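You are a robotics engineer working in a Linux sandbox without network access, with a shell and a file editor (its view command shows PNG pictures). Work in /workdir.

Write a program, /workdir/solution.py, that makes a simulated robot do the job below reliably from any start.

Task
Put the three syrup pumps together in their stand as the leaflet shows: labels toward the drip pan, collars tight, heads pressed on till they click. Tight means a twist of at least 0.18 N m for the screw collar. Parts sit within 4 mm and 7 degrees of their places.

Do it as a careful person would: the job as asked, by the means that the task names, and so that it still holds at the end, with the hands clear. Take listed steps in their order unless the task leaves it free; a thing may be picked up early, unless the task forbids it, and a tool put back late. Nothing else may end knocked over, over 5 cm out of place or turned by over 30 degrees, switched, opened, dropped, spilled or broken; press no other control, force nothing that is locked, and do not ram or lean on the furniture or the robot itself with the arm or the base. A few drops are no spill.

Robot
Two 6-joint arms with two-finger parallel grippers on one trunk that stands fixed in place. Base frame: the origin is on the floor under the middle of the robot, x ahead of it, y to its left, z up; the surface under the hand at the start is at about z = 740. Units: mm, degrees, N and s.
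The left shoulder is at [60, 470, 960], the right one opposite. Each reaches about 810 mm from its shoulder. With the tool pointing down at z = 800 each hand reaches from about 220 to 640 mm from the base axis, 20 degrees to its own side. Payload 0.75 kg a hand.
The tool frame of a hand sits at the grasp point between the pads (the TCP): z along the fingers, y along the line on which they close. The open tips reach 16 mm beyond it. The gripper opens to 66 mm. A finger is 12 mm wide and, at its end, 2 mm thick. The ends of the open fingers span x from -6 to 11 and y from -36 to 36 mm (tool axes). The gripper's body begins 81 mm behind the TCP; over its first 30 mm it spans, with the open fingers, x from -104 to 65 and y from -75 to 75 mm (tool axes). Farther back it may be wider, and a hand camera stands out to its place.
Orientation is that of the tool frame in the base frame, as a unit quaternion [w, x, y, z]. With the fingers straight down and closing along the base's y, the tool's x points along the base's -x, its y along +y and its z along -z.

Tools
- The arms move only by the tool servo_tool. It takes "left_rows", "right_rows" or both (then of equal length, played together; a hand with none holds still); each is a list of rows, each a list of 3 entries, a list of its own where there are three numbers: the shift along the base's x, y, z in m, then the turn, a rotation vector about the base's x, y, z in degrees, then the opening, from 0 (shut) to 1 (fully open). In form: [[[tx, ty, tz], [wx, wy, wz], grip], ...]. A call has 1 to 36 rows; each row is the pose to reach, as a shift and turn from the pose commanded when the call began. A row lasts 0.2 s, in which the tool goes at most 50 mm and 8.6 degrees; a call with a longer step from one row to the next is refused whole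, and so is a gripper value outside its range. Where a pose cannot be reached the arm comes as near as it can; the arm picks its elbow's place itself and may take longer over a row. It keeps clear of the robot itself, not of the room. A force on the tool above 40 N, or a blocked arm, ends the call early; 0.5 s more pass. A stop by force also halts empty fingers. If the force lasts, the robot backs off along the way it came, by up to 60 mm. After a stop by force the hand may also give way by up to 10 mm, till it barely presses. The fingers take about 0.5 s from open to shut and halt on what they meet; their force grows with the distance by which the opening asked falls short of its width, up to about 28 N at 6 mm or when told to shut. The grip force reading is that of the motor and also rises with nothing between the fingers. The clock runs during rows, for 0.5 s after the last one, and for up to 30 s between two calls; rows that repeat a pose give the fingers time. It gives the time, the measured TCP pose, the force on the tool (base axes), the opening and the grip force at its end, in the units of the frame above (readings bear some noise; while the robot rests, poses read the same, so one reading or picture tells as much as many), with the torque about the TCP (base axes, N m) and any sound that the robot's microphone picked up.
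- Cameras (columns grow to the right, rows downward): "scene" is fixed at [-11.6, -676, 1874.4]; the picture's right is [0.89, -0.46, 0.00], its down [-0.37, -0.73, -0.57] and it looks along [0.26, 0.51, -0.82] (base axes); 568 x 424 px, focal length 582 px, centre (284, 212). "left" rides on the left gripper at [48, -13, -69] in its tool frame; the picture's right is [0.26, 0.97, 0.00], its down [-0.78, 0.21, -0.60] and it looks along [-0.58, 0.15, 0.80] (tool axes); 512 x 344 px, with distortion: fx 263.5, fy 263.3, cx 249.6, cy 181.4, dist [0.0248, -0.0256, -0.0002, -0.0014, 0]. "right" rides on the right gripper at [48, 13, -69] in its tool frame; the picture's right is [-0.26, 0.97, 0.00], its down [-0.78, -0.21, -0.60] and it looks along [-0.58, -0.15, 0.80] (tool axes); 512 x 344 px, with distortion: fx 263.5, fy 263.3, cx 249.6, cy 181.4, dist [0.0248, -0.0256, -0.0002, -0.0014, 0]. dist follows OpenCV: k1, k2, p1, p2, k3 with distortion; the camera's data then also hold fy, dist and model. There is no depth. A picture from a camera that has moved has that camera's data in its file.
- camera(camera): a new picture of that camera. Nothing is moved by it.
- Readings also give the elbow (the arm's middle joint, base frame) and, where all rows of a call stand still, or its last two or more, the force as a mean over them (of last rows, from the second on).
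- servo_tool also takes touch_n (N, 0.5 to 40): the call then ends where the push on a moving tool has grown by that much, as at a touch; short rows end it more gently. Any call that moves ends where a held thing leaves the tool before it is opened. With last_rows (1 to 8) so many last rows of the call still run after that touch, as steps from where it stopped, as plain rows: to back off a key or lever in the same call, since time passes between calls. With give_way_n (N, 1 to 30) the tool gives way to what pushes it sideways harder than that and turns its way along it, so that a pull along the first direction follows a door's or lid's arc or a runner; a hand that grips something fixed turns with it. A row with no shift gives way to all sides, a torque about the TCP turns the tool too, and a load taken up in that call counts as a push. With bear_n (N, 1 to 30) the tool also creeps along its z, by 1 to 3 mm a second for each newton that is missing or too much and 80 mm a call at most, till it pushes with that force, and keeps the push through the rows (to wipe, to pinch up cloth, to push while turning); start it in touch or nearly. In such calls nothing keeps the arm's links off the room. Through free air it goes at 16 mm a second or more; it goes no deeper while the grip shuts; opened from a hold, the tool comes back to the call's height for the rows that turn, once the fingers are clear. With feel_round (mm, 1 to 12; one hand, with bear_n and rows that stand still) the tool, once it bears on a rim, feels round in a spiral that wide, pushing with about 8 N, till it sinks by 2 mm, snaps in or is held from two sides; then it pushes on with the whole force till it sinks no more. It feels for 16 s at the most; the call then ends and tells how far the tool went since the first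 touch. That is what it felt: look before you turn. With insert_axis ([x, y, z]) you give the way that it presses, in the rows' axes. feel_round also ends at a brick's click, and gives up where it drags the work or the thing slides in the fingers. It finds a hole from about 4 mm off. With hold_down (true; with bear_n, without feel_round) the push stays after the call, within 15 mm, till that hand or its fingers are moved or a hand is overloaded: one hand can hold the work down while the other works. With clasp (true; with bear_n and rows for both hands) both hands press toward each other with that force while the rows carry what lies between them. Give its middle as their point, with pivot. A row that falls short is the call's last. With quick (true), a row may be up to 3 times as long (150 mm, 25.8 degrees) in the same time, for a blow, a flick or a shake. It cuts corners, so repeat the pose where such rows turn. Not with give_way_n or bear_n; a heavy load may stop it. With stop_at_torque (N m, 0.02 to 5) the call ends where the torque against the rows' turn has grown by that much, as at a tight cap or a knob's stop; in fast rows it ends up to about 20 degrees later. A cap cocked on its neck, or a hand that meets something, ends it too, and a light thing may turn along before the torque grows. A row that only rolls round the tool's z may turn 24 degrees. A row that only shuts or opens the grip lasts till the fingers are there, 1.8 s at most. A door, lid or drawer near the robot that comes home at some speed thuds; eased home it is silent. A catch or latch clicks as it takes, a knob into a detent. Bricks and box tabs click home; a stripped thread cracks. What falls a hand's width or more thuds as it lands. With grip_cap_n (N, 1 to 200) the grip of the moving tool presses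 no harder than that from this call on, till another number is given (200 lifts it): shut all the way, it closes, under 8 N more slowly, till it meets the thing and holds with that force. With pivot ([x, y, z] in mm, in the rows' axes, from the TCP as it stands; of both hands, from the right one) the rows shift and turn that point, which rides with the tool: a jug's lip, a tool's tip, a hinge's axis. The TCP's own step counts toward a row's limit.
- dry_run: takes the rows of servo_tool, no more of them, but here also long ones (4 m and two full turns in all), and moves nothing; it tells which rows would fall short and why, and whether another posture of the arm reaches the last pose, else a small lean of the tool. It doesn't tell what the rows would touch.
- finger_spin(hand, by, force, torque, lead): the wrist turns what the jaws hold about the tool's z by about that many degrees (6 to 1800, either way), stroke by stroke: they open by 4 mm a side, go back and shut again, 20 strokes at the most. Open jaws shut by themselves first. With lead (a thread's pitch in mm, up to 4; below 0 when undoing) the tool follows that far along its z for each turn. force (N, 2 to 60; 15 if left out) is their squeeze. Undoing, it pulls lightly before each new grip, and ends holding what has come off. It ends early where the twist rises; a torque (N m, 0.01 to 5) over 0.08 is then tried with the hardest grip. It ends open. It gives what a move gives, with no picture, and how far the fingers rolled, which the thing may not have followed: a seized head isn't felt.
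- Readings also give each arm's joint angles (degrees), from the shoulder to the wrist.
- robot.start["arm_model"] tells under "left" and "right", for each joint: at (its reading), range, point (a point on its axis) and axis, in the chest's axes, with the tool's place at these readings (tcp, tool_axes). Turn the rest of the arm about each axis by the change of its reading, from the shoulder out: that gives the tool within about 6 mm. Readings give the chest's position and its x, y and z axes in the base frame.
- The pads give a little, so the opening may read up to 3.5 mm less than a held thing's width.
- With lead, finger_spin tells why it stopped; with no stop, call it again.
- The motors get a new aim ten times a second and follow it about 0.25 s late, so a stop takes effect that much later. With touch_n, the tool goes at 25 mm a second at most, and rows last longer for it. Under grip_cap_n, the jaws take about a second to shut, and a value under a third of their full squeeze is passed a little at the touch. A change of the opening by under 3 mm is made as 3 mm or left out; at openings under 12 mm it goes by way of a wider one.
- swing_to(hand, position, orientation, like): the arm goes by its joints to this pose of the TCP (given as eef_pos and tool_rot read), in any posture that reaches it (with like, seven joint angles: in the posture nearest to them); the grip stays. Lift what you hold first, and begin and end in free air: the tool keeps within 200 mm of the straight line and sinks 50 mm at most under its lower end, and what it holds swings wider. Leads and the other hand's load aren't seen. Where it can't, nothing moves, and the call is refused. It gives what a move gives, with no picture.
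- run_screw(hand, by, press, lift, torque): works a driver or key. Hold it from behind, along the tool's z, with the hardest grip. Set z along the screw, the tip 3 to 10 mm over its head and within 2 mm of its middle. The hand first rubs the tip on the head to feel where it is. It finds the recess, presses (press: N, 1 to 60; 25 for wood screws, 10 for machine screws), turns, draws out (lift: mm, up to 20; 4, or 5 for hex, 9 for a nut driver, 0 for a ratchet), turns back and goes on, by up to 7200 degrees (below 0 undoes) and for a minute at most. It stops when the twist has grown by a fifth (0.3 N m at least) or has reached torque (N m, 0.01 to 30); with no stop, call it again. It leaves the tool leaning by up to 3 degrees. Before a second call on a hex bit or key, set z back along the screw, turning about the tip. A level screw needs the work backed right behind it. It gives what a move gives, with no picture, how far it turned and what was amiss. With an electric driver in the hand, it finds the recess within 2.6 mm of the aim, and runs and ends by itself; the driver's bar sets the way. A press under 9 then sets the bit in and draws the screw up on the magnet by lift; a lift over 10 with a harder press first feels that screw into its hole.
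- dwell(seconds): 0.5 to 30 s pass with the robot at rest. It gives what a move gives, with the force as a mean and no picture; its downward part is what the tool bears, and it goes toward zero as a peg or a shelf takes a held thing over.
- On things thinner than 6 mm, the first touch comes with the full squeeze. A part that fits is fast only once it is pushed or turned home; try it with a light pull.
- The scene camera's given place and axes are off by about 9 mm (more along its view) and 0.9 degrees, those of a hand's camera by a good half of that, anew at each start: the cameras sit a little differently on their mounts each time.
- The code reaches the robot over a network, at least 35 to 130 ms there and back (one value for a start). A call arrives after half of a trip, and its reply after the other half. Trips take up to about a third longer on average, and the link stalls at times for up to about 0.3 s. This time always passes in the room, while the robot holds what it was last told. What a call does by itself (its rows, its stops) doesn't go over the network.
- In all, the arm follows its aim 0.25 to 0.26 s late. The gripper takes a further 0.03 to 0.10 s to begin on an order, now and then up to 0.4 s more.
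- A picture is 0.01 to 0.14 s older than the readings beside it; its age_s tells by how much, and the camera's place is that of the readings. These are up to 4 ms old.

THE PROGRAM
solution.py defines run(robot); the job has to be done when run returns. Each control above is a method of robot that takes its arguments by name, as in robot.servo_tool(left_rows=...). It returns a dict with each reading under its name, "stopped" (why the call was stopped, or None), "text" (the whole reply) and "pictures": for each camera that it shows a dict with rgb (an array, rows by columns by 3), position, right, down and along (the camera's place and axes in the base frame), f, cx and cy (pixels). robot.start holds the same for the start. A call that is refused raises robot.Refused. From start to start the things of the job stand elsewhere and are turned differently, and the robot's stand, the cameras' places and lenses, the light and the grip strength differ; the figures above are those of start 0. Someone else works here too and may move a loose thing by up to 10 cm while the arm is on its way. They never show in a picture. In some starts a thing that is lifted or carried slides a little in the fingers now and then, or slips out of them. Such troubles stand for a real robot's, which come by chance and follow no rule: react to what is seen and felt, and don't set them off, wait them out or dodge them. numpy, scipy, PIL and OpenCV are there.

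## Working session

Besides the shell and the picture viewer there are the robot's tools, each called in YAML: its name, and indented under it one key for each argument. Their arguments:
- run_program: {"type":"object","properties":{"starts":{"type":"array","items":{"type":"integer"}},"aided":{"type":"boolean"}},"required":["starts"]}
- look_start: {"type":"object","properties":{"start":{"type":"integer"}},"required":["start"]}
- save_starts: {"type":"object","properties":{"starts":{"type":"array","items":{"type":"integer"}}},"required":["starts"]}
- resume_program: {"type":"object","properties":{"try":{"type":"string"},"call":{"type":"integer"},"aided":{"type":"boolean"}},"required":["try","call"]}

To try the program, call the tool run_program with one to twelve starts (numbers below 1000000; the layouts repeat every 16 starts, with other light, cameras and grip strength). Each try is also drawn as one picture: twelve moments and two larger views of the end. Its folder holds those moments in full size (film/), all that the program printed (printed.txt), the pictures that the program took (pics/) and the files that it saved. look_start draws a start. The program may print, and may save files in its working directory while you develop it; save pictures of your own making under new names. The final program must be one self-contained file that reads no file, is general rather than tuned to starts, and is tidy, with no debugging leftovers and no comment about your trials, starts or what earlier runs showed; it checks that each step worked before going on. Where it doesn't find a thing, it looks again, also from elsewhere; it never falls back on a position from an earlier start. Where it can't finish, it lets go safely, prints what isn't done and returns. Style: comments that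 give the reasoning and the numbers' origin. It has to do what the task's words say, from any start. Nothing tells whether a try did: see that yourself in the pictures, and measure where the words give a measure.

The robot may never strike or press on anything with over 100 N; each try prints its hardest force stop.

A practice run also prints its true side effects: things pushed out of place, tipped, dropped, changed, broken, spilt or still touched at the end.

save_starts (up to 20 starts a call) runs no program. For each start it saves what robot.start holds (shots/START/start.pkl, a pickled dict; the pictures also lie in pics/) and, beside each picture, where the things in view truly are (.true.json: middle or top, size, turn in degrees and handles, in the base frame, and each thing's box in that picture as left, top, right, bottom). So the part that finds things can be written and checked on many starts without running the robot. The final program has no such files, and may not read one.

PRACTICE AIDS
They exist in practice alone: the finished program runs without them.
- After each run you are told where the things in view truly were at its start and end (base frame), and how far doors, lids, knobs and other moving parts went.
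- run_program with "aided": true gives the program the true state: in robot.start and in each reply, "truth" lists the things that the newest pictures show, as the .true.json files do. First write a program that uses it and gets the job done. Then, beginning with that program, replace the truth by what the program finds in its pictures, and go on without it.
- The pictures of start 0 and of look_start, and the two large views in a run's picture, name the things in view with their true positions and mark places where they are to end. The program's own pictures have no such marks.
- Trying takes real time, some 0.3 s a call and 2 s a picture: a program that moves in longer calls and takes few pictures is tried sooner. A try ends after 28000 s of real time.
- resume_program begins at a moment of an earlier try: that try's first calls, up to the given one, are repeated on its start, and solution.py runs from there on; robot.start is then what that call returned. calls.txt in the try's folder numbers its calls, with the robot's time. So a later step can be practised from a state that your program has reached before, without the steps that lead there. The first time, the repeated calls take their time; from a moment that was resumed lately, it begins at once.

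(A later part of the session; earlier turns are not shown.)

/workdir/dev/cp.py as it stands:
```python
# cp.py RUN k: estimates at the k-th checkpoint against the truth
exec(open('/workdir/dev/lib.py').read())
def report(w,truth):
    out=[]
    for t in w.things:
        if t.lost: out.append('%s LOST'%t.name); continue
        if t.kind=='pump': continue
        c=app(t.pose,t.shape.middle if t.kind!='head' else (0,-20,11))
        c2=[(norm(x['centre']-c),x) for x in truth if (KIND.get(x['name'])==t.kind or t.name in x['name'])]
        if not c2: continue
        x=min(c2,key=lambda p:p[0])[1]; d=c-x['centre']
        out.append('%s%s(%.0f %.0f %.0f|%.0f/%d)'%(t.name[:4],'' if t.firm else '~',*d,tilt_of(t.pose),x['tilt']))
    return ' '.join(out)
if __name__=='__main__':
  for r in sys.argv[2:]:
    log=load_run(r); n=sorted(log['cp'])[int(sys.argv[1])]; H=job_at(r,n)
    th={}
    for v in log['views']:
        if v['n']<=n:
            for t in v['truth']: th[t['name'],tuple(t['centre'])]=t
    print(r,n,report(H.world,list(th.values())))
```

```bash
cd /workdir/dev; cat src/72_look.py src/74_handle.py
```

```text
# --------------------------------------------------------------------------------------
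# Looking
# --------------------------------------------------------------------------------------
FIELD = (200, -500), (740, 680)     # corners of the part of the table that the hands can reach


class Observer(Mover):
    def snap(self, arm):
        picture = self.robot.camera(camera=arm.side)['pictures'][arm.side]
        view = View(picture, arm.side, arm.links.inverse(camera_pose(picture) @ inv(arm.body.nominal)), arm.width)
        view.mask(arm.body.mount)
        return view

    def look(self, arm, thing):
        """Take a picture, correct everything by it, and tell whether it shows a thing where it should be."""
        fit = self.world.see(self.snap(arm)).get(thing)
        return fit is not None and fit.good

    def vantage(self, arm, points, distance, earlier=(), along=None, floor=0.):
        """A pose from which the camera sees some points clear of the fingers: its cost, it, the line of sight.

        The line of sight is to differ from the earlier ones, and to run along a given one if there is one.
        """
        yaw, tilt, roll = lattice(AROUND, [-25, -12, 0, 15, 30, 42], [-15, 0, 15]).T
        poses = spin(2, yaw) @ spin(1, 180 - tilt) @ spin(0, roll)
        eyes = poses @ arm.body.mount
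        sights = eyes[:, :3, :3] @ unit(np.array([0, -.22, 1]))     # 12 degrees off the middle, away from the fingers
        places = points.mean(0) - sights * distance
        poses[:, :3, 3] = places - eyes[:, :3, 3]
        cost = .5 * effort(arm.body, poses) + norm(arm.body.solve(poses) - arm.body.q) / 200
        cost += arm.parked + 5 * bool(arm.held)
        cost += sum(3 * np.exp(-(norm(sights - before) / .45) ** 2) for before in earlier)
        cost += 0 if along is None else 8 * norm(sights - along) ** 2
        cost[poses[:, 2, 3] < floor] = np.inf
        obstacles, best = self.obstacles(), (np.inf, None, None)
        screens = [(shape, pose) for shape, pose in obstacles if shape.distance(app(inv(pose), points)).max() > 3]
        for i in np.argsort(cost):
            if cost[i] >= best[0]:
                break
            if room(poses[i, None], self.balls(arm), obstacles)[0] > 22:
                hidden = np.any([shape.hides(app(inv(pose), places[i]), app(inv(pose), points))
                                 for shape, pose in screens] + [np.zeros(len(points))], axis=0)
                best = min(best, (cost[i] + 6 * hidden.mean(), poses[i], sights[i]), key=lambda option: option[0])
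        return best

    def face(self, points, distance, earlier, arms=None, **wishes):
        """Bring the handiest camera to a vantage; gives its arm, or None if there is no vantage."""
        options = [(*self.vantage(arm, points, distance, earlier[-3:], **wishes), arm) for arm in arms or self.arms]
        _, pose, sight, arm = min(options, key=lambda option: option[0])
        if pose is None:
            return None
        earlier.append(sight)
        self.travel(arm, pose, wishes.get('floor', 0))
        return arm

    def inspect(self, thing, distance=150):
        """Whether close pictures from different sides show a thing about where it should be."""
        points = app(thing.pose, thing.shape.skin[::len(thing.shape.skin) // 30 + 1])
        points, earlier, views = points[points[:, 2] >= np.median(points[:, 2]) - 1], [], []
        for _ in range(3):
            arm = (self.face(points, distance + thing.shape.reach / 2, earlier) or
                   self.face(points, distance + 100 + thing.shape.reach / 2, earlier))
            if arm:
                views.append(self.snap(arm))
                self.world.see(views[-1], [other for other in self.world.known() if other not in self.world.load_of(thing)])
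            if len(views) > 1 and self.world.measure(thing, views):
                return True
        return False

    def tour(self, targets, arms=None):
        """Pictures of these places from high above, where nothing unknown can be in the way."""
        views, earlier = [], []
        for x, y in targets:
            for inward in (0, .1, .2):
                target = np.array([[x + (300 - x) * inward, y * (1 - inward), BOARD + 20]])
                arm = self.face(target, 280, earlier, arms, floor=HIGH, along=-UP * .4)
                if arm:
                    views.append(self.snap(arm))
                    break
        return views

    def overview(self, shift):
        """Both arms go over their halves in two rows, and both look at the middle."""
        return [view for arm, ys in zip(self.arms, ((10, 70, 220, 370, 520), (90, 30, -110, -240, -370)))
                for view in self.tour([(x + shift[0], y + shift[1]) for i, y in enumerate(ys)
                                       for x in (360, 560)[::(-1) ** i]], [arm])]

    def calibrate(self, views):
        """Find the stand in a single view; its many crisp edges then tell both arms' errors."""
        world, stand = self.world, self.stand
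        for view in views[::3]:
            world.see_fingers(view)
        for view in views:
            view.mask(world.bodies[view.side].mount)
        for view in views:
            for pose in Search(world, [view], *FIELD).guesses('stand', np.eye(4), [BOARD])[:2]:
                fit = world.fit(view, stand.shape, pose, [5, 5, 0, 0, 0, 3])
                if fit.grade > .93 and fit.seen == 1:
                    world.put(stand, pose, [20, 20, .2, .05, .05, 8])
                    stand.firm = True
                    for other in sorted(views, key=lambda other: other is not view):
                        world.see(other)
                    return True
        return False

    def survey(self):
        """Find everything, the large things first, and go over the table again for what is missing."""
        world, board, views = self.world, self.board, []
        for shift in ((0, 0), (40, -60), (-40, 60)):
            views += self.overview(shift)
            if self.stand.lost and not self.calibrate(views):
                continue
            if board.lost:
                pose = Search(world, views, *FIELD).find(board, [BOARD])[0][1]
                world.put(board, upright(*pose[:2, 3], BOARD, wrap(yaw_of(pose), 180)), [5, 30, .2, .05, .05, 2])
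                for view in views:
                    world.see(view, [board])
                points = app(board.pose, lattice(np.linspace(-130, 130, 8), np.linspace(-380, 380, 20), [0]))
                for side in world.bodies:
                    shots = [(view, world.camera(view)) for view in views if view.side == side]
                    world.wood[side] = np.median(np.vstack([view.colours(camera, points[view.shows(camera, points)])
                                                            for view, camera in shots
                                                            if view.shows(camera, points).any()]), 0)
            for kinds in (('rack', 'pan', 'grate', 'bottle'), ('collar', 'head')):
                self.discover([t for t in world.things if t.lost and t.kind in kinds], views, FIELD, (TABLE, BOARD))
            if not any(thing.lost for thing in world.things):
                break
        return not board.lost

    def discover(self, things, views, patch, heights):
        """Search some views for lost things; what is not beyond doubt has to bear a close look."""
        world, search, found = self.world, Search(self.world, views, *patch), {}
        for thing in things:
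            if thing.name not in found:
                found[thing.name] = search.find(thing, heights)
            options = (match for match in found[thing.name] if search.possible(thing, match[1]))
            for grade, pose in itertools.islice(options, 3):
                if grade < .66:
                    break
                found[thing.name] = [match for match in found[thing.name] if match[1] is not pose]
                world.move(thing, pose)
                if grade > .9:
                    world.adopt(thing, [world.fit(view, thing.shape, pose, [2, 2, 2, .5, .5, 1], thing, believed=False)
                                        for view, _ in search.nearest(thing.shape, pose)])
                    break
                if self.inspect(thing):
                    break
                world.lose(thing)

    def seek(self, thing):
        """Find a thing again: round where it last was, since it is moved by 10 cm at most, then everywhere."""
        self.world.lose(thing)
        centre, heights = thing.middle[:2], (TABLE, BOARD)
        for turn in (0, 30):
            around = centre + spin(2, np.arange(0, 360, 60) + turn)[:, :2, 0] * (70 + 2 * turn)
            reach = 150 + thing.shape.reach + 2 * turn
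            self.discover([thing], self.tour(np.clip(around, *FIELD)), (centre - reach, centre + reach), heights)
            heights = (TABLE, BOARD, BOARD + 10, BOARD + 23)    # it may have fallen on the stand or the grate
            if not thing.lost:
                return
        self.discover([thing], self.overview((0, 0)), FIELD, heights)

    def find_label(self, bottle):
        """Look at one face after another till the label's is clear, and make that the bottle's front."""
        tried, earlier = np.zeros(4), []
        for _ in range(5):
            if np.diff(np.sort(bottle.faces))[-1] > 3.2:
                break
            options = []
            for face in range(4):
                T = bottle.pose @ spin(2, 90 * face)
                points = app(T, lattice([-16, 0, 16], [-29], [31, 42, 55]))
                along = unit(T[:3, 1] - UP * .9)
                cost = min(self.vantage(arm, points, 190, along=along)[0] for arm in self.arms)
                options.append((cost + 6 * tried[face] - np.clip(bottle.faces[face], -6, 1) * 1.5, face, points, along))
            _, face, points, along = min(options, key=lambda option: option[0])
            tried[face] += 1
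            arm = self.face(points, 190, earlier, along=along)
            if arm:
                self.look(arm, bottle)
        front = bottle.faces.argmax()
        bottle.pose, bottle.faces = bottle.pose @ spin(2, 90 * front), np.roll(bottle.faces, -front)


# --------------------------------------------------------------------------------------
# Picking and placing
# --------------------------------------------------------------------------------------
HOVER = 45.     # the hand comes down on a thing from this high
DETOUR = 5.     # what it costs to put a thing down on the way, against the efforts of the arms
# Where to try next when a part misses its opening, in units of its play there.
PECKS = np.array([(0, 0), (0, 0), (1.1, 0), (-1.1, 0), (0, 1.1), (0, -1.1), (1.7, 1.7), (-1.7, -1.7), (1.7, -1.7), (-1.7, 1.7)])
# Heights are in mm above the seat. For each part: the height at which it is clear of its base; its play;
# and its gates, each with the heights aimed at in turn and the ones that show it is through.
FITTINGS = {
    'bottle': (26, .9, {26: [(18, 21), (10, 13), (-3, 3.5)]}),      # the pocket's rim
    'pan': (6, 1., {}),                                             # see `corner`
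    'grate': (16, 2.2, {16: [(8, 12), (-3, 3.5)]}),                 # the pan's rim
    'pump': (76, 1.2, {76: [(64, 70)], 13: [(3, 8), (-3, 4)]}),     # its tube, then its body enter the neck
    'collar': (39, .9, {8: [(-3, 3.2)]}),                           # over the stem, then onto the neck
    'head': (10.4, .7, {10.4: [(1.5, 7.6)]}),                       # onto the stem, down to the catch at 5
}


class Handler(Observer):
    def usable(self, arm, holds, openings, pose, rise, thing, extra=()):
        """The cost of each hold with a thing at a pose, the hand coming down to it from `rise` above."""
        tools = pose @ holds
        cost = effort(arm.body, tools) + .5 * strain(arm.body, raised(tools, rise))
        cost[tilt_of(tools) < 120] = np.inf
        obstacles = self.obstacles([thing]) + list(extra)
        q = arm.body.solve(tools)
        forearms = shifted(spin(2, q[:, 0]) @ spin(1, q[:, 1] + q[:, 2]), (tools @ [0, 0, -arm.links.lengths[2], 1])[:, :3])
        for opening in np.unique(openings):
            some = np.isfinite(cost) & (openings == opening)
            if some.any():
                gaps = np.min([room(raised(tools[some], h), hand_balls(opening), obstacles, 15) for h in (0, 20, 40)] +
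                              [room(forearms[some], FOREARM, obstacles, 15)], 0)
                cost[some] += np.where(gaps > .5, np.exp(-gaps / 3) * 3, np.inf)
        return cost

    def usable_as_held(self, arm, pose, rise):
        return self.usable(arm, inv(arm.held.pose)[None], np.array([arm.width + 14]), pose, rise, arm.held)[0]

    def costs(self, thing, pose, rise=HOVER, extra=()):
        grips = GRIPS[thing.kind]
        return np.array([self.usable(arm, grips.holds, grips.openings, pose, rise, thing, extra) for arm in self.arms])

    def free_poses(self, thing, rests, keep_off=()):
        """Poses on free parts of the board, for each rest and turn: one near the thing, one that both arms reach."""
        shape, poses = thing.shape, []
        spots = app(self.board.pose, lattice(np.linspace(-120, 120, 9), np.linspace(-360, 360, 25), [0]))
        obstacles = self.obstacles([thing, self.board]) + list(keep_off)
        reaches = np.array([norm((spots - arm.links.shoulder)[:, :2]) for arm in self.arms])
        near = norm(spots - app(self.world.where(thing), shape.middle)) + 2 * np.maximum(reaches.min(0) - 520, 0)
        outside = shape.skin[::len(shape.skin) // 40 + 1]
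        for rest, turn in itertools.product(rests, AROUND[::2]):
            T = spin(2, turn) @ rest
            there = shifted(np.repeat(T[None], len(spots), 0), spots - app(T, shape.middle) * [1, 1, 0])
            corners = np.einsum('nij,bj->nbi', inv(self.board.pose) @ there, np.c_[outside, np.ones(len(outside))])
            gaps = room(raised(there, 5), as_balls(outside), obstacles, 35, table=False)
            free = (gaps > 16) & (np.abs(corners[..., :2]) < [146, 396]).all((1, 2))
            crowding = np.where(free, 4 * (35 - gaps), np.inf)
            poses += [there[i] for i in {np.argmin(crowding + near), np.argmin(crowding + 2 * reaches.max(0))} if free[i]]
        return poses

    def lift_for(self, thing):
        return max(HOVER, FITTINGS[thing.kind][0] + 10) if thing.base else HOVER

    def plan(self, thing, goals, rise):
        """The next move toward one of some poses: cost, arm, grip, and a goal's index or a pose on the way.

        Where no one grip serves at both ends, the thing is put down once or twice and taken anew.
        """
        extra = GRIPS[thing.kind].costs
        taking = self.costs(thing, thing.squared, self.lift_for(thing)) + extra
        ends = 1.5 * np.array([self.costs(thing, goal, rise) for goal in goals])
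        targets = list(range(len(goals)))
        if (taking + ends).min() > 2 * DETOUR and np.isfinite(taking).any() and np.isfinite(ends).any():
            lying = raised(thing.pose, -app(thing.pose, thing.shape.skin)[:, 2].min())
            rests = RESTS[thing.kind][:2 if thing.kind == 'collar' and tilt_of(lying) > 135 else 1]
            stops = self.free_poses(thing, rests + [lying] * (45 < tilt_of(lying) < 135 or thing.kind == 'pump'))
            there, onward = np.array([self.costs(thing, stop) for stop in stops]), ends.min(0)
            for _ in range(2 * len(stops[:1])):
                via = there + DETOUR + (there + extra + onward).min((1, 2), keepdims=True)
                onward = np.minimum(onward, via.min(0))
            ends, targets = np.concatenate([ends, via]) if stops else ends, targets + stops
        total = taking + ends
        i, side, grip = np.unravel_index(total.argmin(), total.shape)
        return total.min(), self.arms[side], grip, targets[i]

    def reach_for(self, arm, thing, hold, opening, within=1.2):
        """Bring the open fingers round a thing, looking at it twice on the way down."""
        wide = room(raised(thing.squared @ hold, HOVER)[None], hand_balls(OPEN), self.obstacles())[0] > 8
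        arm.opening = OPEN if wide else opening
        self.travel(arm, raised(thing.squared @ hold, HOVER))
        self.world.loosen(thing, .35 * thing.leeway)
        seen = self.look(arm, thing)
        if not seen and not thing.base:
            raise Trouble(f'the {thing.name} is not where it was')
        arm.opening = opening
        arm.glide(raised(thing.squared @ hold, 22))
        if not self.look(arm, thing) and not seen:
            raise Trouble(f'the {thing.name} is not where it was')
        arm.glide(raised(thing.squared @ hold, 6))
        arm.settle(thing.squared @ hold, within)
        if norm(gap(thing.squared @ hold, arm.pose())[:3]) > 4:
            raise Trouble(f'the fingers do not get round the {thing.name}')
        arm.relax()

    def take(self, arm, thing, grip):
        grips = GRIPS[thing.kind]
        hold = grips.holds[grip]
        self.reach_for(arm, thing, hold, grips.openings[grip])
        arm.set_fingers(0)
        # The pads give, so the opening reads a little less than the width.
        if not -min(4, .6 * grips.widths[grip]) < arm.width - grips.widths[grip] < 4:
            raise Trouble(f'the fingers did not close on the {thing.name}')
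        in_hand = inv(arm.pose()) @ thing.squared
        in_hand[1, 3] -= app(in_hand, app(hold, PAD))[1]      # the fingers have centred it
        self.world.put(thing, in_hand, [.7, .4, .7, 1, 1, 1], arm.side)
        arm.held, arm.grasp = thing, arm.width

    def pick_up(self, arm, thing, grip):
        lift = self.lift_for(thing) - 15 * (not thing.base)
        self.take(arm, thing, grip)
        arm.glide(raised(arm.pose(), lift), 8)
        self.watch_load(arm)

    def watch_load(self, arm):
        """See how the held thing lies in the fingers; it may have slid or swung."""
        thing = arm.held
        if arm.empty:
            raise Trouble(f'the {thing.name} has slipped out')
        self.world.loosen(thing, .1 * thing.leeway)
        self.world.see(self.snap(arm))

    def let_go(self, arm, base=None, seat=None):
        """Open the fingers without a jolt and draw them away upward."""
        thing = arm.held
        if seat is None:
            self.world.put(thing, self.world.where(thing), 2 * PLAY, base=base, hand=arm.body)
        else:
            self.world.put(thing, base.pose @ seat, 2 * PLAY, base=base)
        arm.held = None
        arm.relax()
        arm.set_fingers(arm.width + 14)
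        arm.glide(raised(arm.pose(), HOVER), 8)
        arm.opening = OPEN

    def tool_for(self, arm, pose):
        """Where the tool has to be for the held thing to have a pose."""
        tool = pose @ inv(arm.held.pose)
        q = arm.body.solve(tool)
        if norm(gap(arm.body.tool(q), tool)) > 2 or (np.abs(q - arm.links.range.mean(1)) > np.ptp(arm.links.range, axis=1) / 2).any():
            raise Trouble(f'the {arm.held.name} cannot be brought there as it is held')
        return tool

    def put_down(self, arm, pose):
        thing = arm.held
        self.travel(arm, self.tool_for(arm, raised(pose, 25)))
        self.watch_load(arm)
        arm.glide(self.tool_for(arm, raised(pose, 5)))
        arm.glide(self.tool_for(arm, raised(pose, -3)), 2., learn=False)
        self.let_go(arm)
        if not self.inspect(thing):
            self.seek(thing)

    def put_aside(self, arm):
        """Put the held thing down anywhere that its hold allows, if need be just as it hangs."""
        thing, there = arm.held, self.world.where(arm.held)
        for rests in (RESTS[thing.kind], [raised(there, -app(there, thing.shape.skin)[:, 2].min())]):
            poses = self.free_poses(thing, rests)
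            costs = [self.usable_as_held(arm, pose, HOVER) + tilt_of(pose) / 20 for pose in poses]
            if np.isfinite(costs).any():
                return self.put_down(arm, poses[np.argmin(costs)])
        raise Trouble(f'there is no place to put the {thing.name}')

    def insert(self, arm, base, seat):
        """Lower the held thing through its gates to a seat on a base.

        The arm is too soft to feel a touch, but a part that is in line sinks past a gate, and one that
        is not stays on top. That one is lifted, looked at, and tried a little to one side.
        """
        thing, world = arm.held, self.world
        clear, play, gates = FITTINGS[thing.kind]

        def tool(height, aside=(0, 0)):
            return self.tool_for(arm, base.pose @ seat @ frame((*aside, height)))

        def sinks(aim, aside):
            arm.glide(tool(aim, aside), 3.5, learn=False)
            return self.height(thing, base, seat)

        self.travel(arm, tool(clear + 20))
        world.loosen(self.stand, [.7, .7, 0, 0, 0, .3])
        self.watch_load(arm)
        if self.stand.misses:
            raise Trouble('the stand is not where it was')
        if thing.kind == 'pan':
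            return self.corner(arm, base.pose @ seat)
        # A square part has to clear its opening at all four corners.
        corners = lattice([-1, 1], [-1, 1], [0]) * thing.shape.high * (thing.kind in ('bottle', 'grate'))
        for gate, stages in gates.items():
            for i, aside in enumerate(PECKS * play):
                if i or gate == max(gates):
                    arm.glide(tool(gate + 8))
                    self.watch_load(arm)
                    if thing.misses > 1:
                        raise Trouble(f'the {thing.name} has shifted in the fingers')
                    arm.settle(tool(gate + 3, aside), min(play, 1.2), app(thing.pose, corners + UP * (max(gates) - gate)))
                if all(sinks(aim, aside) < through for aim, through in stages):
                    break
            else:
                raise Trouble(f'the {thing.name} does not go in')

    def corner(self, arm, goal):
        """The pan hinges in the pinch and its ends are out of sight, so it cannot be lined up to a millimetre.

        One corner is dipped well inside the frame and drawn into the frame's corner; then the rest drops in.
        """
        x, y, _ = app(inv(arm.held.pose), PAD)
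        side = np.array([np.sign(x + 5), np.sign(y), 1])
        corner = side * SHAPES['pan'].high * [1, 1, 0]
        # The other two sides then lie about as high as the frame.
        dipped = frame(corner, rot([-5 * side[1], 1.2 * side[0], 0])) @ frame(-corner)

        def tool(place, lean):
            return self.tool_for(arm, goal @ frame(side * place) @ lean)

        arm.glide(tool((-6, -5, 15), dipped))
        arm.settle(tool((-6, -5, 9), dipped), 1.5)
        for place in ((-6, -5, -2), (-6, 4, -2), (5, 4, -2)):
            arm.glide(tool(place, dipped), 2.5, learn=False)
        for place in ((4, 3, -3), (0, 0, -2)):
            arm.glide(tool(place, np.eye(4)), 1.5, learn=False)

    def height(self, thing, base, seat):
        return (inv(base.pose @ seat) @ self.world.where(thing))[2, 3]
```

```bash
cd /workdir/dev; cat src/76_stand.py src/80_job.py src/90_dev.py
```

```text
# --------------------------------------------------------------------------------------
# Bringing the stand within reach
# --------------------------------------------------------------------------------------
def plate_gaps(poses, points):
    """Seen from above, the least distance from the stand's plate at each pose to some points."""
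    local = np.einsum('nbi,nij->nbj', points[None] - poses[:, None, :3, 3], poses[:, :3, :3])
    over = np.abs(local[..., :2]) - SHAPES['stand'].high[:2]
    return (norm(np.maximum(over, 0)) + np.minimum(over.max(-1), 0)).min(1)


def slid(pose, moves):
    """The pose shifted by x and y and turned about its own z, for each of some moves (x, y, turn)."""
    return shifted(pose @ spin(2, moves[:, 2]), moves * [1, 1, 0])


class StandMover(Handler):
    """A collar can only be turned by an upright hand, which reaches some 560 mm from its shoulder.

    The stand is loose, so it is slid over the board till every pocket is that near to one of the arms.
    """

    def best_slide(self):
        """The cheapest move of the stand, which may be none, and the things that are in its way."""
        stand = self.stand
        moves = lattice(np.arange(-180, 181, 15), np.arange(-240, 241, 15), np.arange(-90, 91, 15)).astype(float)
        poses = slid(stand.pose, moves)
        cost = (norm(moves[:, :2]) + 2 * np.abs(moves[:, 2])) / 120 + 1.5 * moves.any(1)
        # It has to stand firm, with its middle well on the board and the bottles' weight hardly past the edge.
        corners = np.c_[lattice([-120, 120], [-70, 70], [0]), np.ones(4)]
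        pockets = np.c_[POCKETS, np.zeros(3), np.ones(3)]
        on_board = inv(self.board.pose) @ poses
        cost += np.maximum(np.abs(on_board[:, 0] @ corners.T).max(1) - 150, 0) / 40
        cost[moves.any(1) & ((np.abs(on_board[:, 0, 3]) > 105) | (np.abs(on_board[:, 0] @ pockets.T).max(1) > 160))] = np.inf
        reach = np.array([norm(np.swapaxes(poses[:, :2] @ pockets.T, 1, 2) - arm.links.shoulder[:2]) for arm in self.arms])
        cost += np.where(reach.min(0) < 566, (np.maximum(reach.min(0) - 525, 0) / 25) ** 2, np.inf).sum(1)
        # Bottles come from one side and the small parts from the other, so a leaning hand of either is to reach.
        cost += .5 * np.minimum((np.maximum(reach - 600, 0) / 50) ** 2, DETOUR).sum((0, 2))
        some = np.argsort(cost)[:700]
        moves, poses, cost = moves[some], poses[some], cost[some]
        # Pan and heads are held one way only, so it matters which way the hand has to lean.
        for kind, places in (('pan', [(*PAN_PLACE, FLOOR)]), ('head', [(x, y, FLOOR + HEAD_ON) for x, y in POCKETS])):
            holds, lying = GRIPS[kind].holds, np.mean([thing.middle for thing in self.world.all(kind)], 0)
            holds = holds[tilt_of(holds) > 130]
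            nearest = min(self.arms, key=lambda arm: norm(arm.links.shoulder - lying))
            for place in places:
                cost += .6 * np.min([effort(arm.body, (poses @ frame(place))[:, None] @ holds).min(1) +
                                     DETOUR * (arm is not nearest) for arm in self.arms], 0)
        in_way = {}
        for thing in self.world.in_place():
            if thing.kind not in ('stand', 'board') and not thing.base:
                points = app(thing.pose, thing.shape.skin[::len(thing.shape.skin) // 50 + 1])
                gaps = np.array([plate_gaps(slid(stand.pose, moves * share), points) for share in (0, .2, .4, .6, .8, 1)])
                in_way[thing] = gaps.min(0) < np.minimum(12, gaps[0] - 1)
                crowding = np.clip(1 - gaps[-1] / (70 if thing.kind == 'rack' else 35), 0, 1)
                cost += np.where(in_way[thing], np.inf if thing.kind == 'rack' else 3, 1.5 * crowding)
        best = cost.argmin()
        return moves[best] * np.isfinite(cost[best]), [thing for thing in in_way if in_way[thing][best]]

    def filled(self, pose):
        """What will stand in the pockets in the end, as obstacles."""
        parts = (('bottle', 0), ('collar', COLLAR_TIGHT), ('head', HEAD_ON))
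        return [(SHAPES[kind], pose @ frame((x, y, FLOOR + z))) for x, y in POCKETS for kind, z in parts]

    def hemmed_in(self):
        """The loose parts that the hands could hardly get at any more once the stand is filled."""
        def cost(thing, extra=()):
            return (self.costs(thing, thing.pose, extra=extra) + GRIPS[thing.kind].costs).min()
        parts = [thing for thing in self.world.in_place() if thing.kind in FITTINGS and not thing.base]
        return [thing for thing in parts if cost(thing, self.filled(self.stand.pose)) > cost(thing) + 3.5]

    def clear_away(self, thing, move):
        way = slid(self.stand.pose, np.outer(np.linspace(0, 1, 6), move))
        places = self.free_poses(thing, RESTS[thing.kind][:1], [(self.stand.shape, pose) for pose in way])
        places = [place for place in places if self.costs(thing, place, extra=self.filled(way[-1])).min() < 2.5]
        cost, arm, grip, target = self.plan(thing, places, HOVER) if places else [np.inf] * 4
        if not np.isfinite(cost):
            raise Trouble(f'the {thing.name} cannot be cleared away')
        self.pick_up(arm, thing, grip)
        self.put_down(arm, places[target] if np.ndim(target) == 0 else target)

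    def slide(self, move):
        """Pinch a pocket's wall and slide the stand as much of the way as that hold allows."""
        stand, grips, shares = self.stand, GRIPS['stand'], np.linspace(0, 1, 9)
        way = slid(stand.pose, np.outer(shares, move))
        costs = np.array([self.costs(stand, pose) for pose in way])
        rolls = np.stack([arm.body.solve(way[:, None] @ grips.holds)[..., 5] for arm in self.arms], 1)
        costs[1:][np.abs(np.diff(rolls, axis=0)) > 90] = np.inf
        costs = (np.maximum.accumulate(costs) + grips.costs + 8 * (1 - shares[:, None, None]))[1:]
        if not np.isfinite(costs).any():
            raise Trouble('the stand is out of reach')
        last, side, grip = np.unravel_index(costs.argmin(), costs.shape)
        arm, move, start = self.arms[side], move * shares[last + 1], stand.pose
        self.take(arm, stand, grip)
        try:
            rows = int(max(norm(move[:2]) / 5, abs(move[2]) / 2)) + 2
            way = slid(start, np.outer(np.r_[0, np.linspace(0, 1, rows), 1], move))
            # The stand weighs about 13 N. Bearing half of that keeps within the payload and halves the friction.
            arm.follow(arm.body.solve(way @ inv(stand.pose)), force=-6.5)
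        finally:
            self.let_go(arm)
            stand.pose, stand.firm = upright(*stand.pose[:2, 3], BOARD, yaw_of(stand.pose)), True
        if not self.inspect(stand):
            self.seek(stand)


# --------------------------------------------------------------------------------------
# The job
# --------------------------------------------------------------------------------------
# The task asks for 0.18 N m; the rest is for the reading's noise. The pads slip from about 0.35 on.
TIGHT = .25
# A part counts as seated well inside the task's 4 mm and 7 degrees: sideways, up, tilt, turn.
SITTING = np.array([3., 2.3, 3.5, 4.])
# The pan's and the grate's offsets add up, so each gets only half of the 4 mm.
CENTRED = 2.


class Job(StandMover):
    def persist(self, step, needed, tries=8):
        """Repeat a step till it says that it is done; after a mishap, find out first where things are."""
        for _ in range(tries):
            try:
                self.regain(needed())
                if step():
                    return True
            except Trouble as trouble:
                print('trying again:', trouble)
                self.withdraw()
                for thing in needed() + [self.stand]:
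                    thing.misses += 2 * (not thing.holder and (not thing.base or thing.base.kind == 'rack'))
        return False

    def withdraw(self):
        """Get the hands out of whatever they were doing."""
        for arm in self.arms:
            try:
                if arm.held and (arm.empty or 'left the tool' in str(arm.reply['stopped'])):
                    self.world.lose(arm.held)
                    arm.held = None
                if not arm.held:
                    arm.set_fingers(arm.width + 14)
                if not arm.parked:
                    arm.follow(np.linspace(arm.body.q, self.lifted(arm, arm.pose(), HOVER), 8)[1:])
                    arm.opening = arm.opening if arm.held else OPEN
            except Trouble as trouble:
                print('while withdrawing:', trouble)

    def regain(self, needed):
        """Look after the loose things that pictures have missed, and seek the lost ones that are needed."""
        needed = needed + [thing.base for thing in needed] + [self.stand]
        for thing in self.world.things:
            loose = thing.kind != 'board' and not (thing.holder or thing.fast) and (not thing.base or thing in needed)
            moved = loose and not thing.lost and thing.misses >= 2 and not self.inspect(thing)
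            if moved:
                print(f'the {thing.name} has been moved')
            if moved or (thing.lost and thing in needed):
                self.seek(thing)
        if self.stand.lost:
            raise Trouble('the stand is nowhere to be seen')

    def place_stand(self):
        move, in_way = self.best_slide()
        if move.any() and not in_way:
            self.slide(move)
            return False
        in_way = in_way or self.hemmed_in()
        if in_way:
            self.clear_away(in_way[0], move)
        return not in_way

    def misfit(self, thing, base, seat):
        """How far a thing is from a seat: sideways, up, tilt and turn."""
        there = inv(base.pose @ seat) @ thing.pose
        return np.array([norm(there[:2, 3]), abs(there[2, 3]), tilt_of(there), abs(yaw_of(there)) * (not thing.shape.round)])

    def tie(self, thing, base, seat):
        """From now on the thing's place is told from its base's."""
        thing.base = base
        if thing.shape.round:
            seat = frame(seat[:3, 3])
            thing.pose = thing.pose @ spin(2, -yaw_of(inv(base.pose) @ thing.pose))
        play = {'grate': (3, 3, .3, .3, .3, 2), 'head': (.4, .4, .5, .5, .5, 5)}.get(thing.kind, PLAY)
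        self.world.pin(thing, base.pose @ seat, play)

    def fit(self, name, base, seats):
        """Put a thing of this name on one of some seats on a base, unless one is there; tells whether that worked."""
        failures = []

        def candidates():
            things = self.world.all(name)
            return ([thing for thing in things if thing.holder or thing.base is base] or
                    [thing for thing in things if thing not in self.world.load_of(self.stand)])

        def step():
            things = [thing for thing in candidates() if not thing.lost]
            if not things:
                raise Trouble(f'the {name} is nowhere to be seen')
            # After a failure with one of some like things, another gets its turn.
            thing = min(things, key=lambda t: norm(t.middle - base.middle) + 500 * failures.count(t))
            if thing.kind == 'bottle' and not thing.holder:
                self.find_label(thing)
            if not thing.holder:
                seat = min(seats, key=lambda seat: self.misfit(thing, base, seat)[3])
                aside, up, tilt, turn = self.misfit(thing, base, seat) / SITTING
                inside = thing.fast or (aside < 1.7 and up < 1 and tilt < 1)
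                centred = thing.fast or aside < (CENTRED / SITTING[0] if name in ('pan', 'grate') else 1)
                if inside and centred and turn < 1:
                    self.tie(thing, base, seat)
                    return True
                if inside and name in ('grate', 'head'):
                    return self.adjust(thing, base, seat)
            try:
                self.bring(thing, base, seats, failures.count(thing))
            except Trouble:
                failures.append(thing)
                raise
            return False

        return self.persist(step, candidates, 12)

    def bring(self, thing, base, seats, failures):
        """One move toward a seat: all the way, or to a place from which the thing can be taken better."""
        goals, rise = [base.pose @ seat for seat in seats], FITTINGS[thing.kind][0] + 20
        if thing.holder:
            arm = next(arm for arm in self.arms if arm.held is thing)
            costs = [self.usable_as_held(arm, goal, rise) for goal in goals]
            # A fresh grip helps most, but a pump that is laid down is hard to take up again.
            if not np.isfinite(costs).any() or thing.misses or failures % (4 if thing.kind == 'pump' else 2) == 0:
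                return self.put_aside(arm)
            target = np.argmin(costs)
        else:
            cost, arm, grip, target = self.plan(thing, goals, rise)
            if not np.isfinite(cost):
                raise Trouble(f'the {thing.name} is out of reach')
            self.pick_up(arm, thing, grip)
            if np.ndim(target):
                return self.put_down(arm, target)
        self.insert(arm, base, seats[target])
        try:
            if thing.kind == 'head':
                thing.fast = self.press(arm, base, seats[target])
        finally:
            self.let_go(arm, base, seats[target])
        self.world.loosen(base, [.5, .5, 0, 0, 0, .5])
        if not (self.inspect(thing) or self.inspect(thing, 220) or thing.fast):
            self.seek(thing)

    def press(self, arm, pump, seat):
        """Push the head down ever harder till it is heard to click, which takes about 13 N."""
        q = arm.body.solve(raised(arm.pose(), -self.height(arm.held, pump, seat)))
        for force in range(8, 33, 4):
            arm.follow([q] * 3, force=[force - 4, force - 2, force])
            if 'heard' in arm.reply['text']:
                return True
        return False

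    def adjust(self, thing, base, seat):
        """Shift the grate in the pan, or turn a head on its stem, without lifting it."""
        costs = self.costs(thing, thing.pose) + self.costs(thing, base.pose @ seat) + GRIPS[thing.kind].costs
        if not np.isfinite(costs).any():
            raise Trouble(f'the {thing.name} is out of reach')
        side, grip = np.unravel_index(costs.argmin(), costs.shape)
        arm = self.arms[side]
        self.take(arm, thing, grip)
        try:
            there = self.world.where(thing)
            move = inv(there) @ base.pose @ seat
            there = there @ upright(*move[:2, 3] * (thing.kind == 'grate'), 0, yaw_of(move))
            for _ in range(2):
                arm.glide(self.tool_for(arm, there), 1., learn=False)
        finally:
            self.let_go(arm, base)
        self.inspect(thing)
        return False

    def screw_on(self, bottle):
        """Put a collar on a bottle and tighten it; one that does not take the thread is put on anew."""
        for _ in range(3):
            collar = self.on(bottle, 'collar')
            if collar and collar.fast:
                return True
            begun = collar and (inv(bottle.pose) @ collar.pose)[2, 3] < COLLAR_LOOSE - SITTING[1]
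            if begun or self.fit('collar', bottle, [upright(0, 0, COLLAR_LOOSE, turn) for turn in AROUND[::2]]):
                if self.persist(lambda: self.tighten(self.on(bottle, 'collar'), bottle), list, 2):
                    return True
        return False

    def tighten(self, collar, bottle):
        """Turn the collar by the last joint alone, stroke by stroke; it takes about two turns."""
        # The pads reach down to the foot of the loose collar, so they still have it when it has sunk.
        hold = inv(collar.pose) @ bottle.pose @ frame(UP * (COLLAR_LOOSE + 15)) @ spin(1, 180)
        arm = min(self.arms, key=lambda arm: norm((arm.links.shoulder - collar.middle)[:2]))
        hold = hold @ spin(2, -160 - arm.body.solve(collar.pose @ hold)[5])
        if not np.isfinite(strain(arm.body, collar.pose @ hold)):
            raise Trouble('the collar is out of reach')
        self.reach_for(arm, collar, hold, 50, .8)
        arm.roll(9, 3)
        friction, tight = arm.twist(), False
        for _ in range(6):
            arm.set_fingers(0)
            if abs(arm.width - 36) > 4:
                raise Trouble('the fingers did not close on the collar')
            tight = self.stroke(arm, friction)
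            arm.set_fingers(50)
            if tight:
                break
            arm.roll(-160 - arm.aim[5], 16)
        arm.glide(raised(arm.pose(), HOVER), 8)
        arm.opening = OPEN
        self.world.put(collar, bottle.pose @ frame(UP * (COLLAR_TIGHT + 2)), [.7, .7, 3, 1, 1, .01], base=bottle)
        self.world.loosen(bottle, [.7, .7, 0, 0, 0, 2])
        self.world.loosen(self.stand, [1, 1, 0, 0, 0, 1])
        # A cocked collar jams too, so it must also be seen to have come all the way down.
        seat = frame(UP * COLLAR_TIGHT)
        if tight and (self.inspect(collar) or self.inspect(collar, 220)) and (self.misfit(collar, bottle, seat) < SITTING).all():
            self.tie(collar, bottle, seat)
            collar.fast = self.on(bottle, 'pump').fast = True
        elif not tight:
            self.inspect(collar)
        return collar.fast

    def stroke(self, arm, friction):
        """One stroke of the wrist: briskly while the collar runs free, then by degrees till it is tight."""
        while arm.aim[5] < 146:
            arm.roll(min(105, 148 - arm.aim[5]), 3, stop_at_torque=.12)
            if arm.reply['stopped'] or arm.twist() > friction + .07:
                twists = []
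                while len(twists) < 4 or twists[-1] > .07:
                    arm.roll(1.5, 1.5)
                    twists.append(arm.twist() - friction)
                    if twists[-1] > TIGHT or len(twists) == 14:
                        print('twist', np.round(friction, 2), np.round(twists, 2))
                        return np.mean(twists[-4:]) > .2 or twists[-1] > TIGHT
        return False

    def on(self, base, kind):
        return next((thing for thing in self.world.all(kind) if thing.base is base), None)

    def steps(self):
        """The leaflet's steps once the stand is in place, each with its name."""
        world, stand = self.world, self.stand
        pockets = {world.all(name)[0]: frame((x, y, FLOOR)) for name, (x, y) in zip(SYRUPS, POCKETS)}
        # The farthest pocket first, so that the hand never has to lean over a finished one.
        bottles = sorted(pockets, key=lambda bottle: (stand.pose @ pockets[bottle])[1, 3])
        steps = [(f'{b.name} bottle', lambda b=b: self.fit(b.name, stand, [pockets[b]])) for b in bottles]
        steps += [('pan', lambda: self.fit('pan', stand, [upright(*PAN_PLACE, FLOOR, turn) for turn in (0, 180)])),
                  ('grate', lambda: self.fit('grate', world.all('pan')[0], [upright(0, 0, PAN_FLOOR, turn) for turn in (0, 180)]))]
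        hanging = [upright(0, 0, NECK - FLANGE, turn) for turn in AROUND[::2]]
        steps += [(f'{b.name} pump', lambda b=b: self.fit('pump', b, hanging)) for b in bottles[::-1]]
        steps += [(f'{b.name} collar', lambda b=b: self.screw_on(b)) for b in bottles[::-1]]
        clicked = [frame(UP * (HEAD_ON - NECK + FLANGE))]
        steps += [(f'{b.name} head', lambda b=b: self.fit('head', self.on(b, 'pump'), clicked)) for b in bottles[::-1]]
        return steps

    def assemble(self):
        """Do the job; gives what is left undone."""
        if not self.survey():
            return ['everything, since the stand is nowhere to be seen']
        self.persist(self.place_stand, list, 12)
        steps = self.steps()
        # The second round only puts right what the last pictures show to have been disturbed.
        for last in (False, True):
            for i, (_, step) in enumerate(steps):
                if not step():
                    return [name for name, _ in steps[i:]]
            if not last:
                self.persist(self.review, list, 2)
        return []

    def review(self):
        points, earlier = app(self.stand.pose, [(x, y, 70) for x, y in POCKETS + [PAN_PLACE]]), []
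        for _ in range(3):
            arm = self.face(points, 240, earlier, along=unit(self.stand.pose[:3, 1] - 2 * UP) / 2)
            if arm:
                self.look(arm, self.stand)
        return True

    def finish(self):
        """Leave nothing in the hands, and the hands clear of everything."""
        for arm in self.arms:
            for _ in range(3):
                try:
                    if arm.held:
                        self.put_aside(arm)
                    self.park(arm)
                    break
                except Trouble as trouble:
                    print('while finishing:', trouble)
                    self.withdraw()


def run(robot):
    job = Job(robot)
    undone = job.assemble()
    job.finish()
    print('not done: ' + ', '.join(undone) if undone else 'done')
import pickle, time as _time, traceback, functools
np.set_printoptions(precision=2, suppress=True, linewidth=170)
KIND={'pump stand':'stand','drip pan':'pan','drip grate':'grate','screw collar':'collar','pump head':'head','pump':'pump','pump drainer':'rack','maple work board':'board'}
CAP=2500
class Recorder:
    def __init__(s,robot): s._r=robot; s.start=s.start0=robot.start; s.Refused=robot.Refused; s.n=0; s.truth=[robot.start.get('truth',[])]; s.calls=[]; s.t=0
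    def __getattr__(s,name):
        f=getattr(s._r,name)
        def call(**k):
            if s.t>CAP: raise TimeoutError('dev time cap')
            r=f(**k); s.n+=1; s.t=r.get('time_s',s.t)
            if name=='camera': s.truth.append(r.get('truth',[]))
            else:
                s.calls.append((s.n,name,{a:b for a,b in k.items() if 'rows' not in a},{a:b for a,b in r.items() if a not in('pictures','truth')}))
                h=[l for l in r['text'].split('\n') if 'heard' in l]
                if h or (r.get('stopped') and 'torque grew' not in r['stopped']): say('  !!',h,r.get('stopped'))
            return r
        return call
LOG=[]; SENT=[]; REC=[None]; TRACE=[]; DEPTH=[0]; _print=print
def say(*a): TRACE.append('%4d '%REC[0].n+' '*DEPTH[0]+' '.join(str(x) for x in a))
def print(*a): say('>>',*a); _print(REC[0].n,*a)
def snapshot(w):
    return dict(P=w.P.astype(np.float32),wood=dict(w.wood),bodies={h:dict(errors=b.errors.copy(),q=b.q.copy(),seen_at=b.seen_at.copy(),nominal=b.nominal.copy()) for h,b in w.bodies.items()},
        things=[dict(name=t.name,pose=t.pose.copy(),holder=t.holder,lost=t.lost,misses=t.misses,firm=t.firm,fast=t.fast,faces=t.faces.copy(),base=w.things.index(t.base) if t.base else None) for t in w.things])
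def load_world(w,s):
    for x,t in zip(w.things,s['things']):
        vars(x).update({k:(v.copy() if hasattr(v,'copy') else v) for k,v in t.items()}); x.base=None if t['base'] is None else w.things[t['base']]
    w.P=s['P'].astype(float); w.P=(w.P+w.P.T)/2+1e-8*np.eye(len(w.P)); w.wood=s['wood']
    for h,b in s['bodies'].items(): vars(w.bodies[h]).update({k:v.copy() for k,v in b.items()})
_snap=Observer.snap
def snap(s,arm):
    v=_snap(s,arm); v.i=len(LOG)
    LOG.append(dict(n=s.robot.n,world=snapshot(s.world),side=v.side,q=v.q,width=v.width,K=v.K,png=cv2.imencode('.png',v.rgb)[1],truth=s.robot.truth[-1])); return v
Observer.snap=snap
_see=World.see
def see(w,view,things=None):
    live=len(w.wood) and view.i==len(LOG)-1
    if live: LOG[view.i]['world']=snapshot(w)
    f=_see(w,view,things)
    if live: say('  see',view.i,view.side[0],' '.join('%s%d%s:%.2f%s'%(t.name[:4],w.things.index(t),'*'*bool(t.holder),x.grade,'' if x.good else '?') for t,x in f.items() if t.kind!='board' and (x.scale.mean()>1.3 or t.holder or (not x.good and t.misses))))
    return f
World.see=see
_send=Arm.send
def send(s,aims,**k):
    try: _send(s,aims,**k)
    finally: SENT.append((s.robot.n,s.side,aims[-1].copy(),s.body.q.copy(),s.width,s.reply[s.side+'_force'],s.reply[s.side+'_moment'],s.reply['stopped']))
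Arm.send=send
def show(x):
    if isinstance(x,Thing): return '%s%d'%(x.name,(x.slot.start-42)//6)
    if isinstance(x,Arm): return x.side
    if isinstance(x,np.ndarray) and x.shape==(4,4): return '<%d %d %d y%d t%d>'%(*x[:3,3],yaw_of(x),tilt_of(x))
    if isinstance(x,(list,tuple)): return '['+' '.join(show(y) for y in x[:4])+']' if len(x)<=4 else '[%d]'%len(x)
    if isinstance(x,(float,np.floating)): return '%.2f'%x
    if callable(x): return ''
    return str(x)
def traced(cls,name,brief=False):
    f=getattr(cls,name)
    def g(s,*a,**k):
        if not brief: say(name,*[show(x) for x in a])
        DEPTH[0]+=1
        try: r=f(s,*a,**k)
        finally: DEPTH[0]-=1
        if brief: say(name,*[show(x) for x in a[:1]],'->',show(r))
        elif r is not None: say(' ->',show(r))
        return r
    setattr(cls,name,g)
for n in 'inspect seek discover find_label take let_go put_down put_aside insert slide clear_away tighten press adjust corner review withdraw fit reach_for'.split(): traced(Job,n)
for n in 'plan best_slide height hemmed_in'.split(): traced(Job,n,True)
traced(Arm,'settle',True)
_tie=Job.tie
def tie(s,thing,base,seat): say('tie',show(thing),s.misfit(thing,base,seat),thing.faces if thing.kind=='bottle' else ''); _tie(s,thing,base,seat)
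Job.tie=tie
_bring=Job.bring
def bring(s,thing,base,seats,n):
    m=min((s.misfit(thing,base,x) for x in seats),key=lambda m:m[3])
    if m[0]<30 and not thing.holder: say('misfit',show(thing),m)
    return _bring(s,thing,base,seats,n)
Job.bring=bring
_steps=Job.steps
def steps(s):
    def lenient(name,f):
        def g():
            if name in FAILED: return True
            say('STEP',name,'t=%d'%REC[0].t)
            try: ok=f()
            except (AttributeError,TypeError,ValueError,IndexError): ok=False; print(traceback.format_exc()[-600:])
            if not ok: print('FAILED',name); FAILED.append(name); s.finish()
            return True
        return g
    return [(n,lenient(n,f)) for n,f in _steps(s)]
Job.steps=steps; FAILED=[]
_measure=World.measure; _jg=joint_grade; JG=[]
def joint_grade(f): JG.append(_jg(f)); return JG[-1]
def measure(w,thing,views):
    JG.clear(); p=thing.pose; r=_measure(w,thing,views); say('measure',show(thing),np.array(JG),r,np.round(gap(thing.pose,p),1),'firm'*thing.firm); return r
World.measure=measure
_find=Search.find
def find(s,thing,heights):
    r=_find(s,thing,heights); say('find',thing.name,*['%.2f%s'%(g,show(p)) for g,p in r[:5]]); return r
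Search.find=find
_persist=Job.persist
def persist(s,*a):
    checkpoint(s); return _persist(s,*a)
Job.persist=persist
CP={}
def checkpoint(H):
    w=H.world; s=snapshot(w); s['P']=w.P.copy()
    s['arms']=[{k:(w.things.index(v) if isinstance(v,Thing) else v.copy() if hasattr(v,'copy') else v) for k,v in vars(a).items() if k not in('robot','body','links','reply')} for a in H.arms]
    CP[H.robot.n]=s; say('checkpoint')
def resume(robot,run,n):
    log=pickle.load(open('/workdir/runs/%s/log.pkl'%run,'rb')); s=log['cp'][n]
    robot.start=robot.start0=log['start']; robot.n=n; H=Job(robot); load_world(H.world,s)
    for arm,a in zip(H.arms,s['arms']): vars(arm).update(a); arm.held=None if a['held'] is None else H.world.things[a['held']]
    return H
_run=run
def dev_run(robot,job):
    rec=REC[0]=Recorder(robot)
    try: job(rec)
    except TimeoutError: print('time cap')
    except Exception: print(traceback.format_exc()[-700:])
    finally:
        pickle.dump(dict(views=LOG,sent=SENT,calls=rec.calls,start=dict(rec.start0),cp=CP),open('log.pkl','wb'))
        open('trace.txt','w').write('\n'.join(TRACE)+'\n'); _print('calls',rec.n,'pics',len(LOG),'cpu',round(_time.process_time()),'t',rec.t)
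def run(robot): dev_run(robot,_run)
```

```bash
cd /workdir/dev; cat surv.py u14.py; ls /tmp/surv*.pkl; cat lib.py | head -60
```

```text
# surv.py layouts: replay the survey on logged views
__name__='x'
exec(open('/workdir/dev/cp.py').read())
for s in map(int,sys.argv[1:]):
    log=load_run(SURVEY[s]); H=Job(FakeRobot(log['start'])); V=log['views'][:20]; t0=time.process_time(); asked=[]
    calls=[0]
    def overview(shift):
        calls[0]+=1
        if calls[0]>1: raise Trouble('second round')
        return [raw_view(v) for v in V]
    H.overview=overview
    def inspect(t,d=0):
        T=all_truth(dict(log,views=V)); c=app(t.pose,t.shape.middle if t.kind!='head' else (0,-20,11))
        e=min(norm(c-x['centre']) for x in T if KIND.get(x['name'])==t.kind or t.name in x['name']); asked.append('%s:%d'%(t.name,e))
        if e<20: H.world.put(t,t.pose,[2,2,2,2,2,2])
        return e<20
    H.inspect=inspect
    try: H.survey()
    except Trouble as e: print(e)
    print(s,'%ds'%(time.process_time()-t0),report(H.world,all_truth(dict(log,views=V))),'inspected',asked,flush=True)
    pickle.dump((log['start'],H.world.P,[b.errors for b in H.world.bodies.values()],[(t.pose,t.lost,t.firm) for t in H.world.things],all_truth(dict(log,views=V))),open('/tmp/surv%d.pkl'%s,'wb'))
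exec(open('/workdir/dev/lib.py').read())
def world_for(s):
    log=load_run(SURVEY[s]); start,P,E,T,truth=pickle.load(open('/tmp/surv%d.pkl'%s,'rb')); H=Job(FakeRobot(start)); w=H.world; w.P=P
    for b,e in zip(w.bodies.values(),E): b.errors=e
    for t,(p,l,f) in zip(w.things,T): t.pose,t.lost,t.firm=p,l,f
    views=[raw_view(v) for v in log['views'][:20]]
    for v in views: v.mask(w.bodies[v.side].mount)
    b=next(x for x in truth if 'board' in x['name']); points=app(upright(*b['centre'][:2],750,wrap(b['yaw']+90,180)),lattice(np.linspace(-130,130,8),np.linspace(-380,380,20),[0]))
    for side in w.bodies:
        shots=[(v,w.camera(v)) for v in views if v.side==side]
        w.wood[side]=np.median(np.vstack([v.colours(c,points[v.shows(c,points)]) for v,c in shots if v.shows(c,points).any()]),0)
    return H,views,truth
if __name__=='__main__':
  for s in SURVEY:
    H,views,truth=world_for(s); b=next(x for x in truth if 'board' in x['name']); st=next(x for x in truth if 'stand' in x['name'])
    g=Search(H.world,views,*FIELD).guesses('board',np.eye(4),[BOARD])
    print(s,b['centre'],b['yaw'],st['centre'][:2],[(p[:2,3]-b['centre'][:2]).astype(int).tolist()+[round(float(wrap(yaw_of(p),180)),1)] for p in g[:4]],flush=True)
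/tmp/surv0.pkl
/tmp/surv1.pkl
/tmp/surv10.pkl
/tmp/surv11.pkl
/tmp/surv13.pkl
/tmp/surv14.pkl
/tmp/surv15.pkl
/tmp/surv2.pkl
/tmp/surv3.pkl
/tmp/surv4.pkl
/tmp/surv5.pkl
/tmp/surv6.pkl
/tmp/surv7.pkl
/tmp/surv8.pkl
/tmp/surv9.pkl
import pickle,glob,sys,time,json
for f in sorted(glob.glob('/workdir/dev/src/[0-8]*.py')): exec(compile(open(f).read(),f,'exec'))
np.set_printoptions(precision=2, suppress=True, linewidth=170)
KIND={'pump stand':'stand','drip pan':'pan','drip grate':'grate','screw collar':'collar','pump head':'head','pump':'pump','pump drainer':'rack','maple work board':'board'}
def truth_items(L,st):
    th={}
    for l in [st]+L:
        for t in l.get('truth',[]): th[t['name'],tuple(t['centre'])]=t
    out=[]
    for t in th.values():
        k='bottle' if 'bottle' in t['name'] else KIND.get(t['name'])
        if k is None or t.get('tilt',0)>3: continue
        T=upright(*t['centre'][:2],t['foot_top_z'][0],t['yaw'])
        if k=='head': T=T@frame((0,20,0))
        if k=='board': T=raised(T@spin(2,90),10)
        out.append((k,T))
    return out
def draw(world,view,fits,sc=2,gamma=.75,mask=True):
    im=cv2.resize((255*(view.rgb[:,:,::-1]/255.)**gamma).astype(np.uint8),None,fx=sc,fy=sc,interpolation=cv2.INTER_CUBIC)
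    if mask:
        cs,_=cv2.findContours(cv2.resize(view.free,None,fx=sc,fy=sc,interpolation=cv2.INTER_NEAREST),cv2.RETR_LIST,cv2.CHAIN_APPROX_NONE); cv2.drawContours(im,cs,-1,(255,128,0),1)
    for f in fits:
        if f.count:
            for u,h in zip(f.u,f.hit): cv2.circle(im,tuple(int(round(x)) for x in (u+.5)*sc-.5),1,(0,200,0) if h>.4 else (0,0,255),-1 if sc>1.5 else 1)
    return np.ascontiguousarray(im[::-1,::-1])
def sheet(ims,cols=2,name='/workdir/dev/v.png'):
    ims=list(ims); cols=min(cols,len(ims))
    while len(ims)%cols: ims.append(np.zeros_like(ims[0]))
    cv2.imwrite(name,np.vstack([np.hstack(ims[i:i+cols]) for i in range(0,len(ims),cols)]))
def load_run(name): return pickle.load(open('/workdir/runs/%s/log.pkl'%name,'rb'))
def load_world(w,s):
    for x,t in zip(w.things,s['things']):
        vars(x).update({k:(v.copy() if hasattr(v,'copy') else v) for k,v in t.items()}); x.base=None if t['base'] is None else w.things[t['base']]
    w.P=s['P'].astype(float); w.P=(w.P+w.P.T)/2+1e-8*np.eye(len(w.P)); w.wood=s['wood']
    for h,b in s['bodies'].items(): vars(w.bodies[h]).update({k:v.copy() for k,v in b.items()})
def restore(log,v):
    w=World(log['start']); load_world(w,v['world']); view=raw_view(v); view.mask(w.bodies[view.side].mount); return w,view
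SURVEY={s:('024_start%d' if s<8 else '025_start%d')%s for s in range(16) if s!=12}
def all_truth(log):
    th={}
    for l in [log['start'].get('truth',[])]+[v['truth'] for v in log['views']]:
        for t in l: th[t['name'],tuple(t.get('centre',()))]=t
    return list(th.values())
def raw_view(v):
    K=v['K']; return View(dict(rgb=cv2.imdecode(v['png'],1),f=K[0,0],fy=K[1,1],cx=K[0,2],cy=K[1,2]),v['side'],v['q'],v['width'])
class FakeRobot:
    def __init__(s,start): s.start=start
def job_at(run,n):
    log=load_run(run); s=log['cp'][n]; H=Job(FakeRobot(log['start'])); load_world(H.world,s)
    for arm,a in zip(H.arms,s['arms']): vars(arm).update(a); arm.held=None if a['held'] is None else H.world.things[a['held']]
    return H
```

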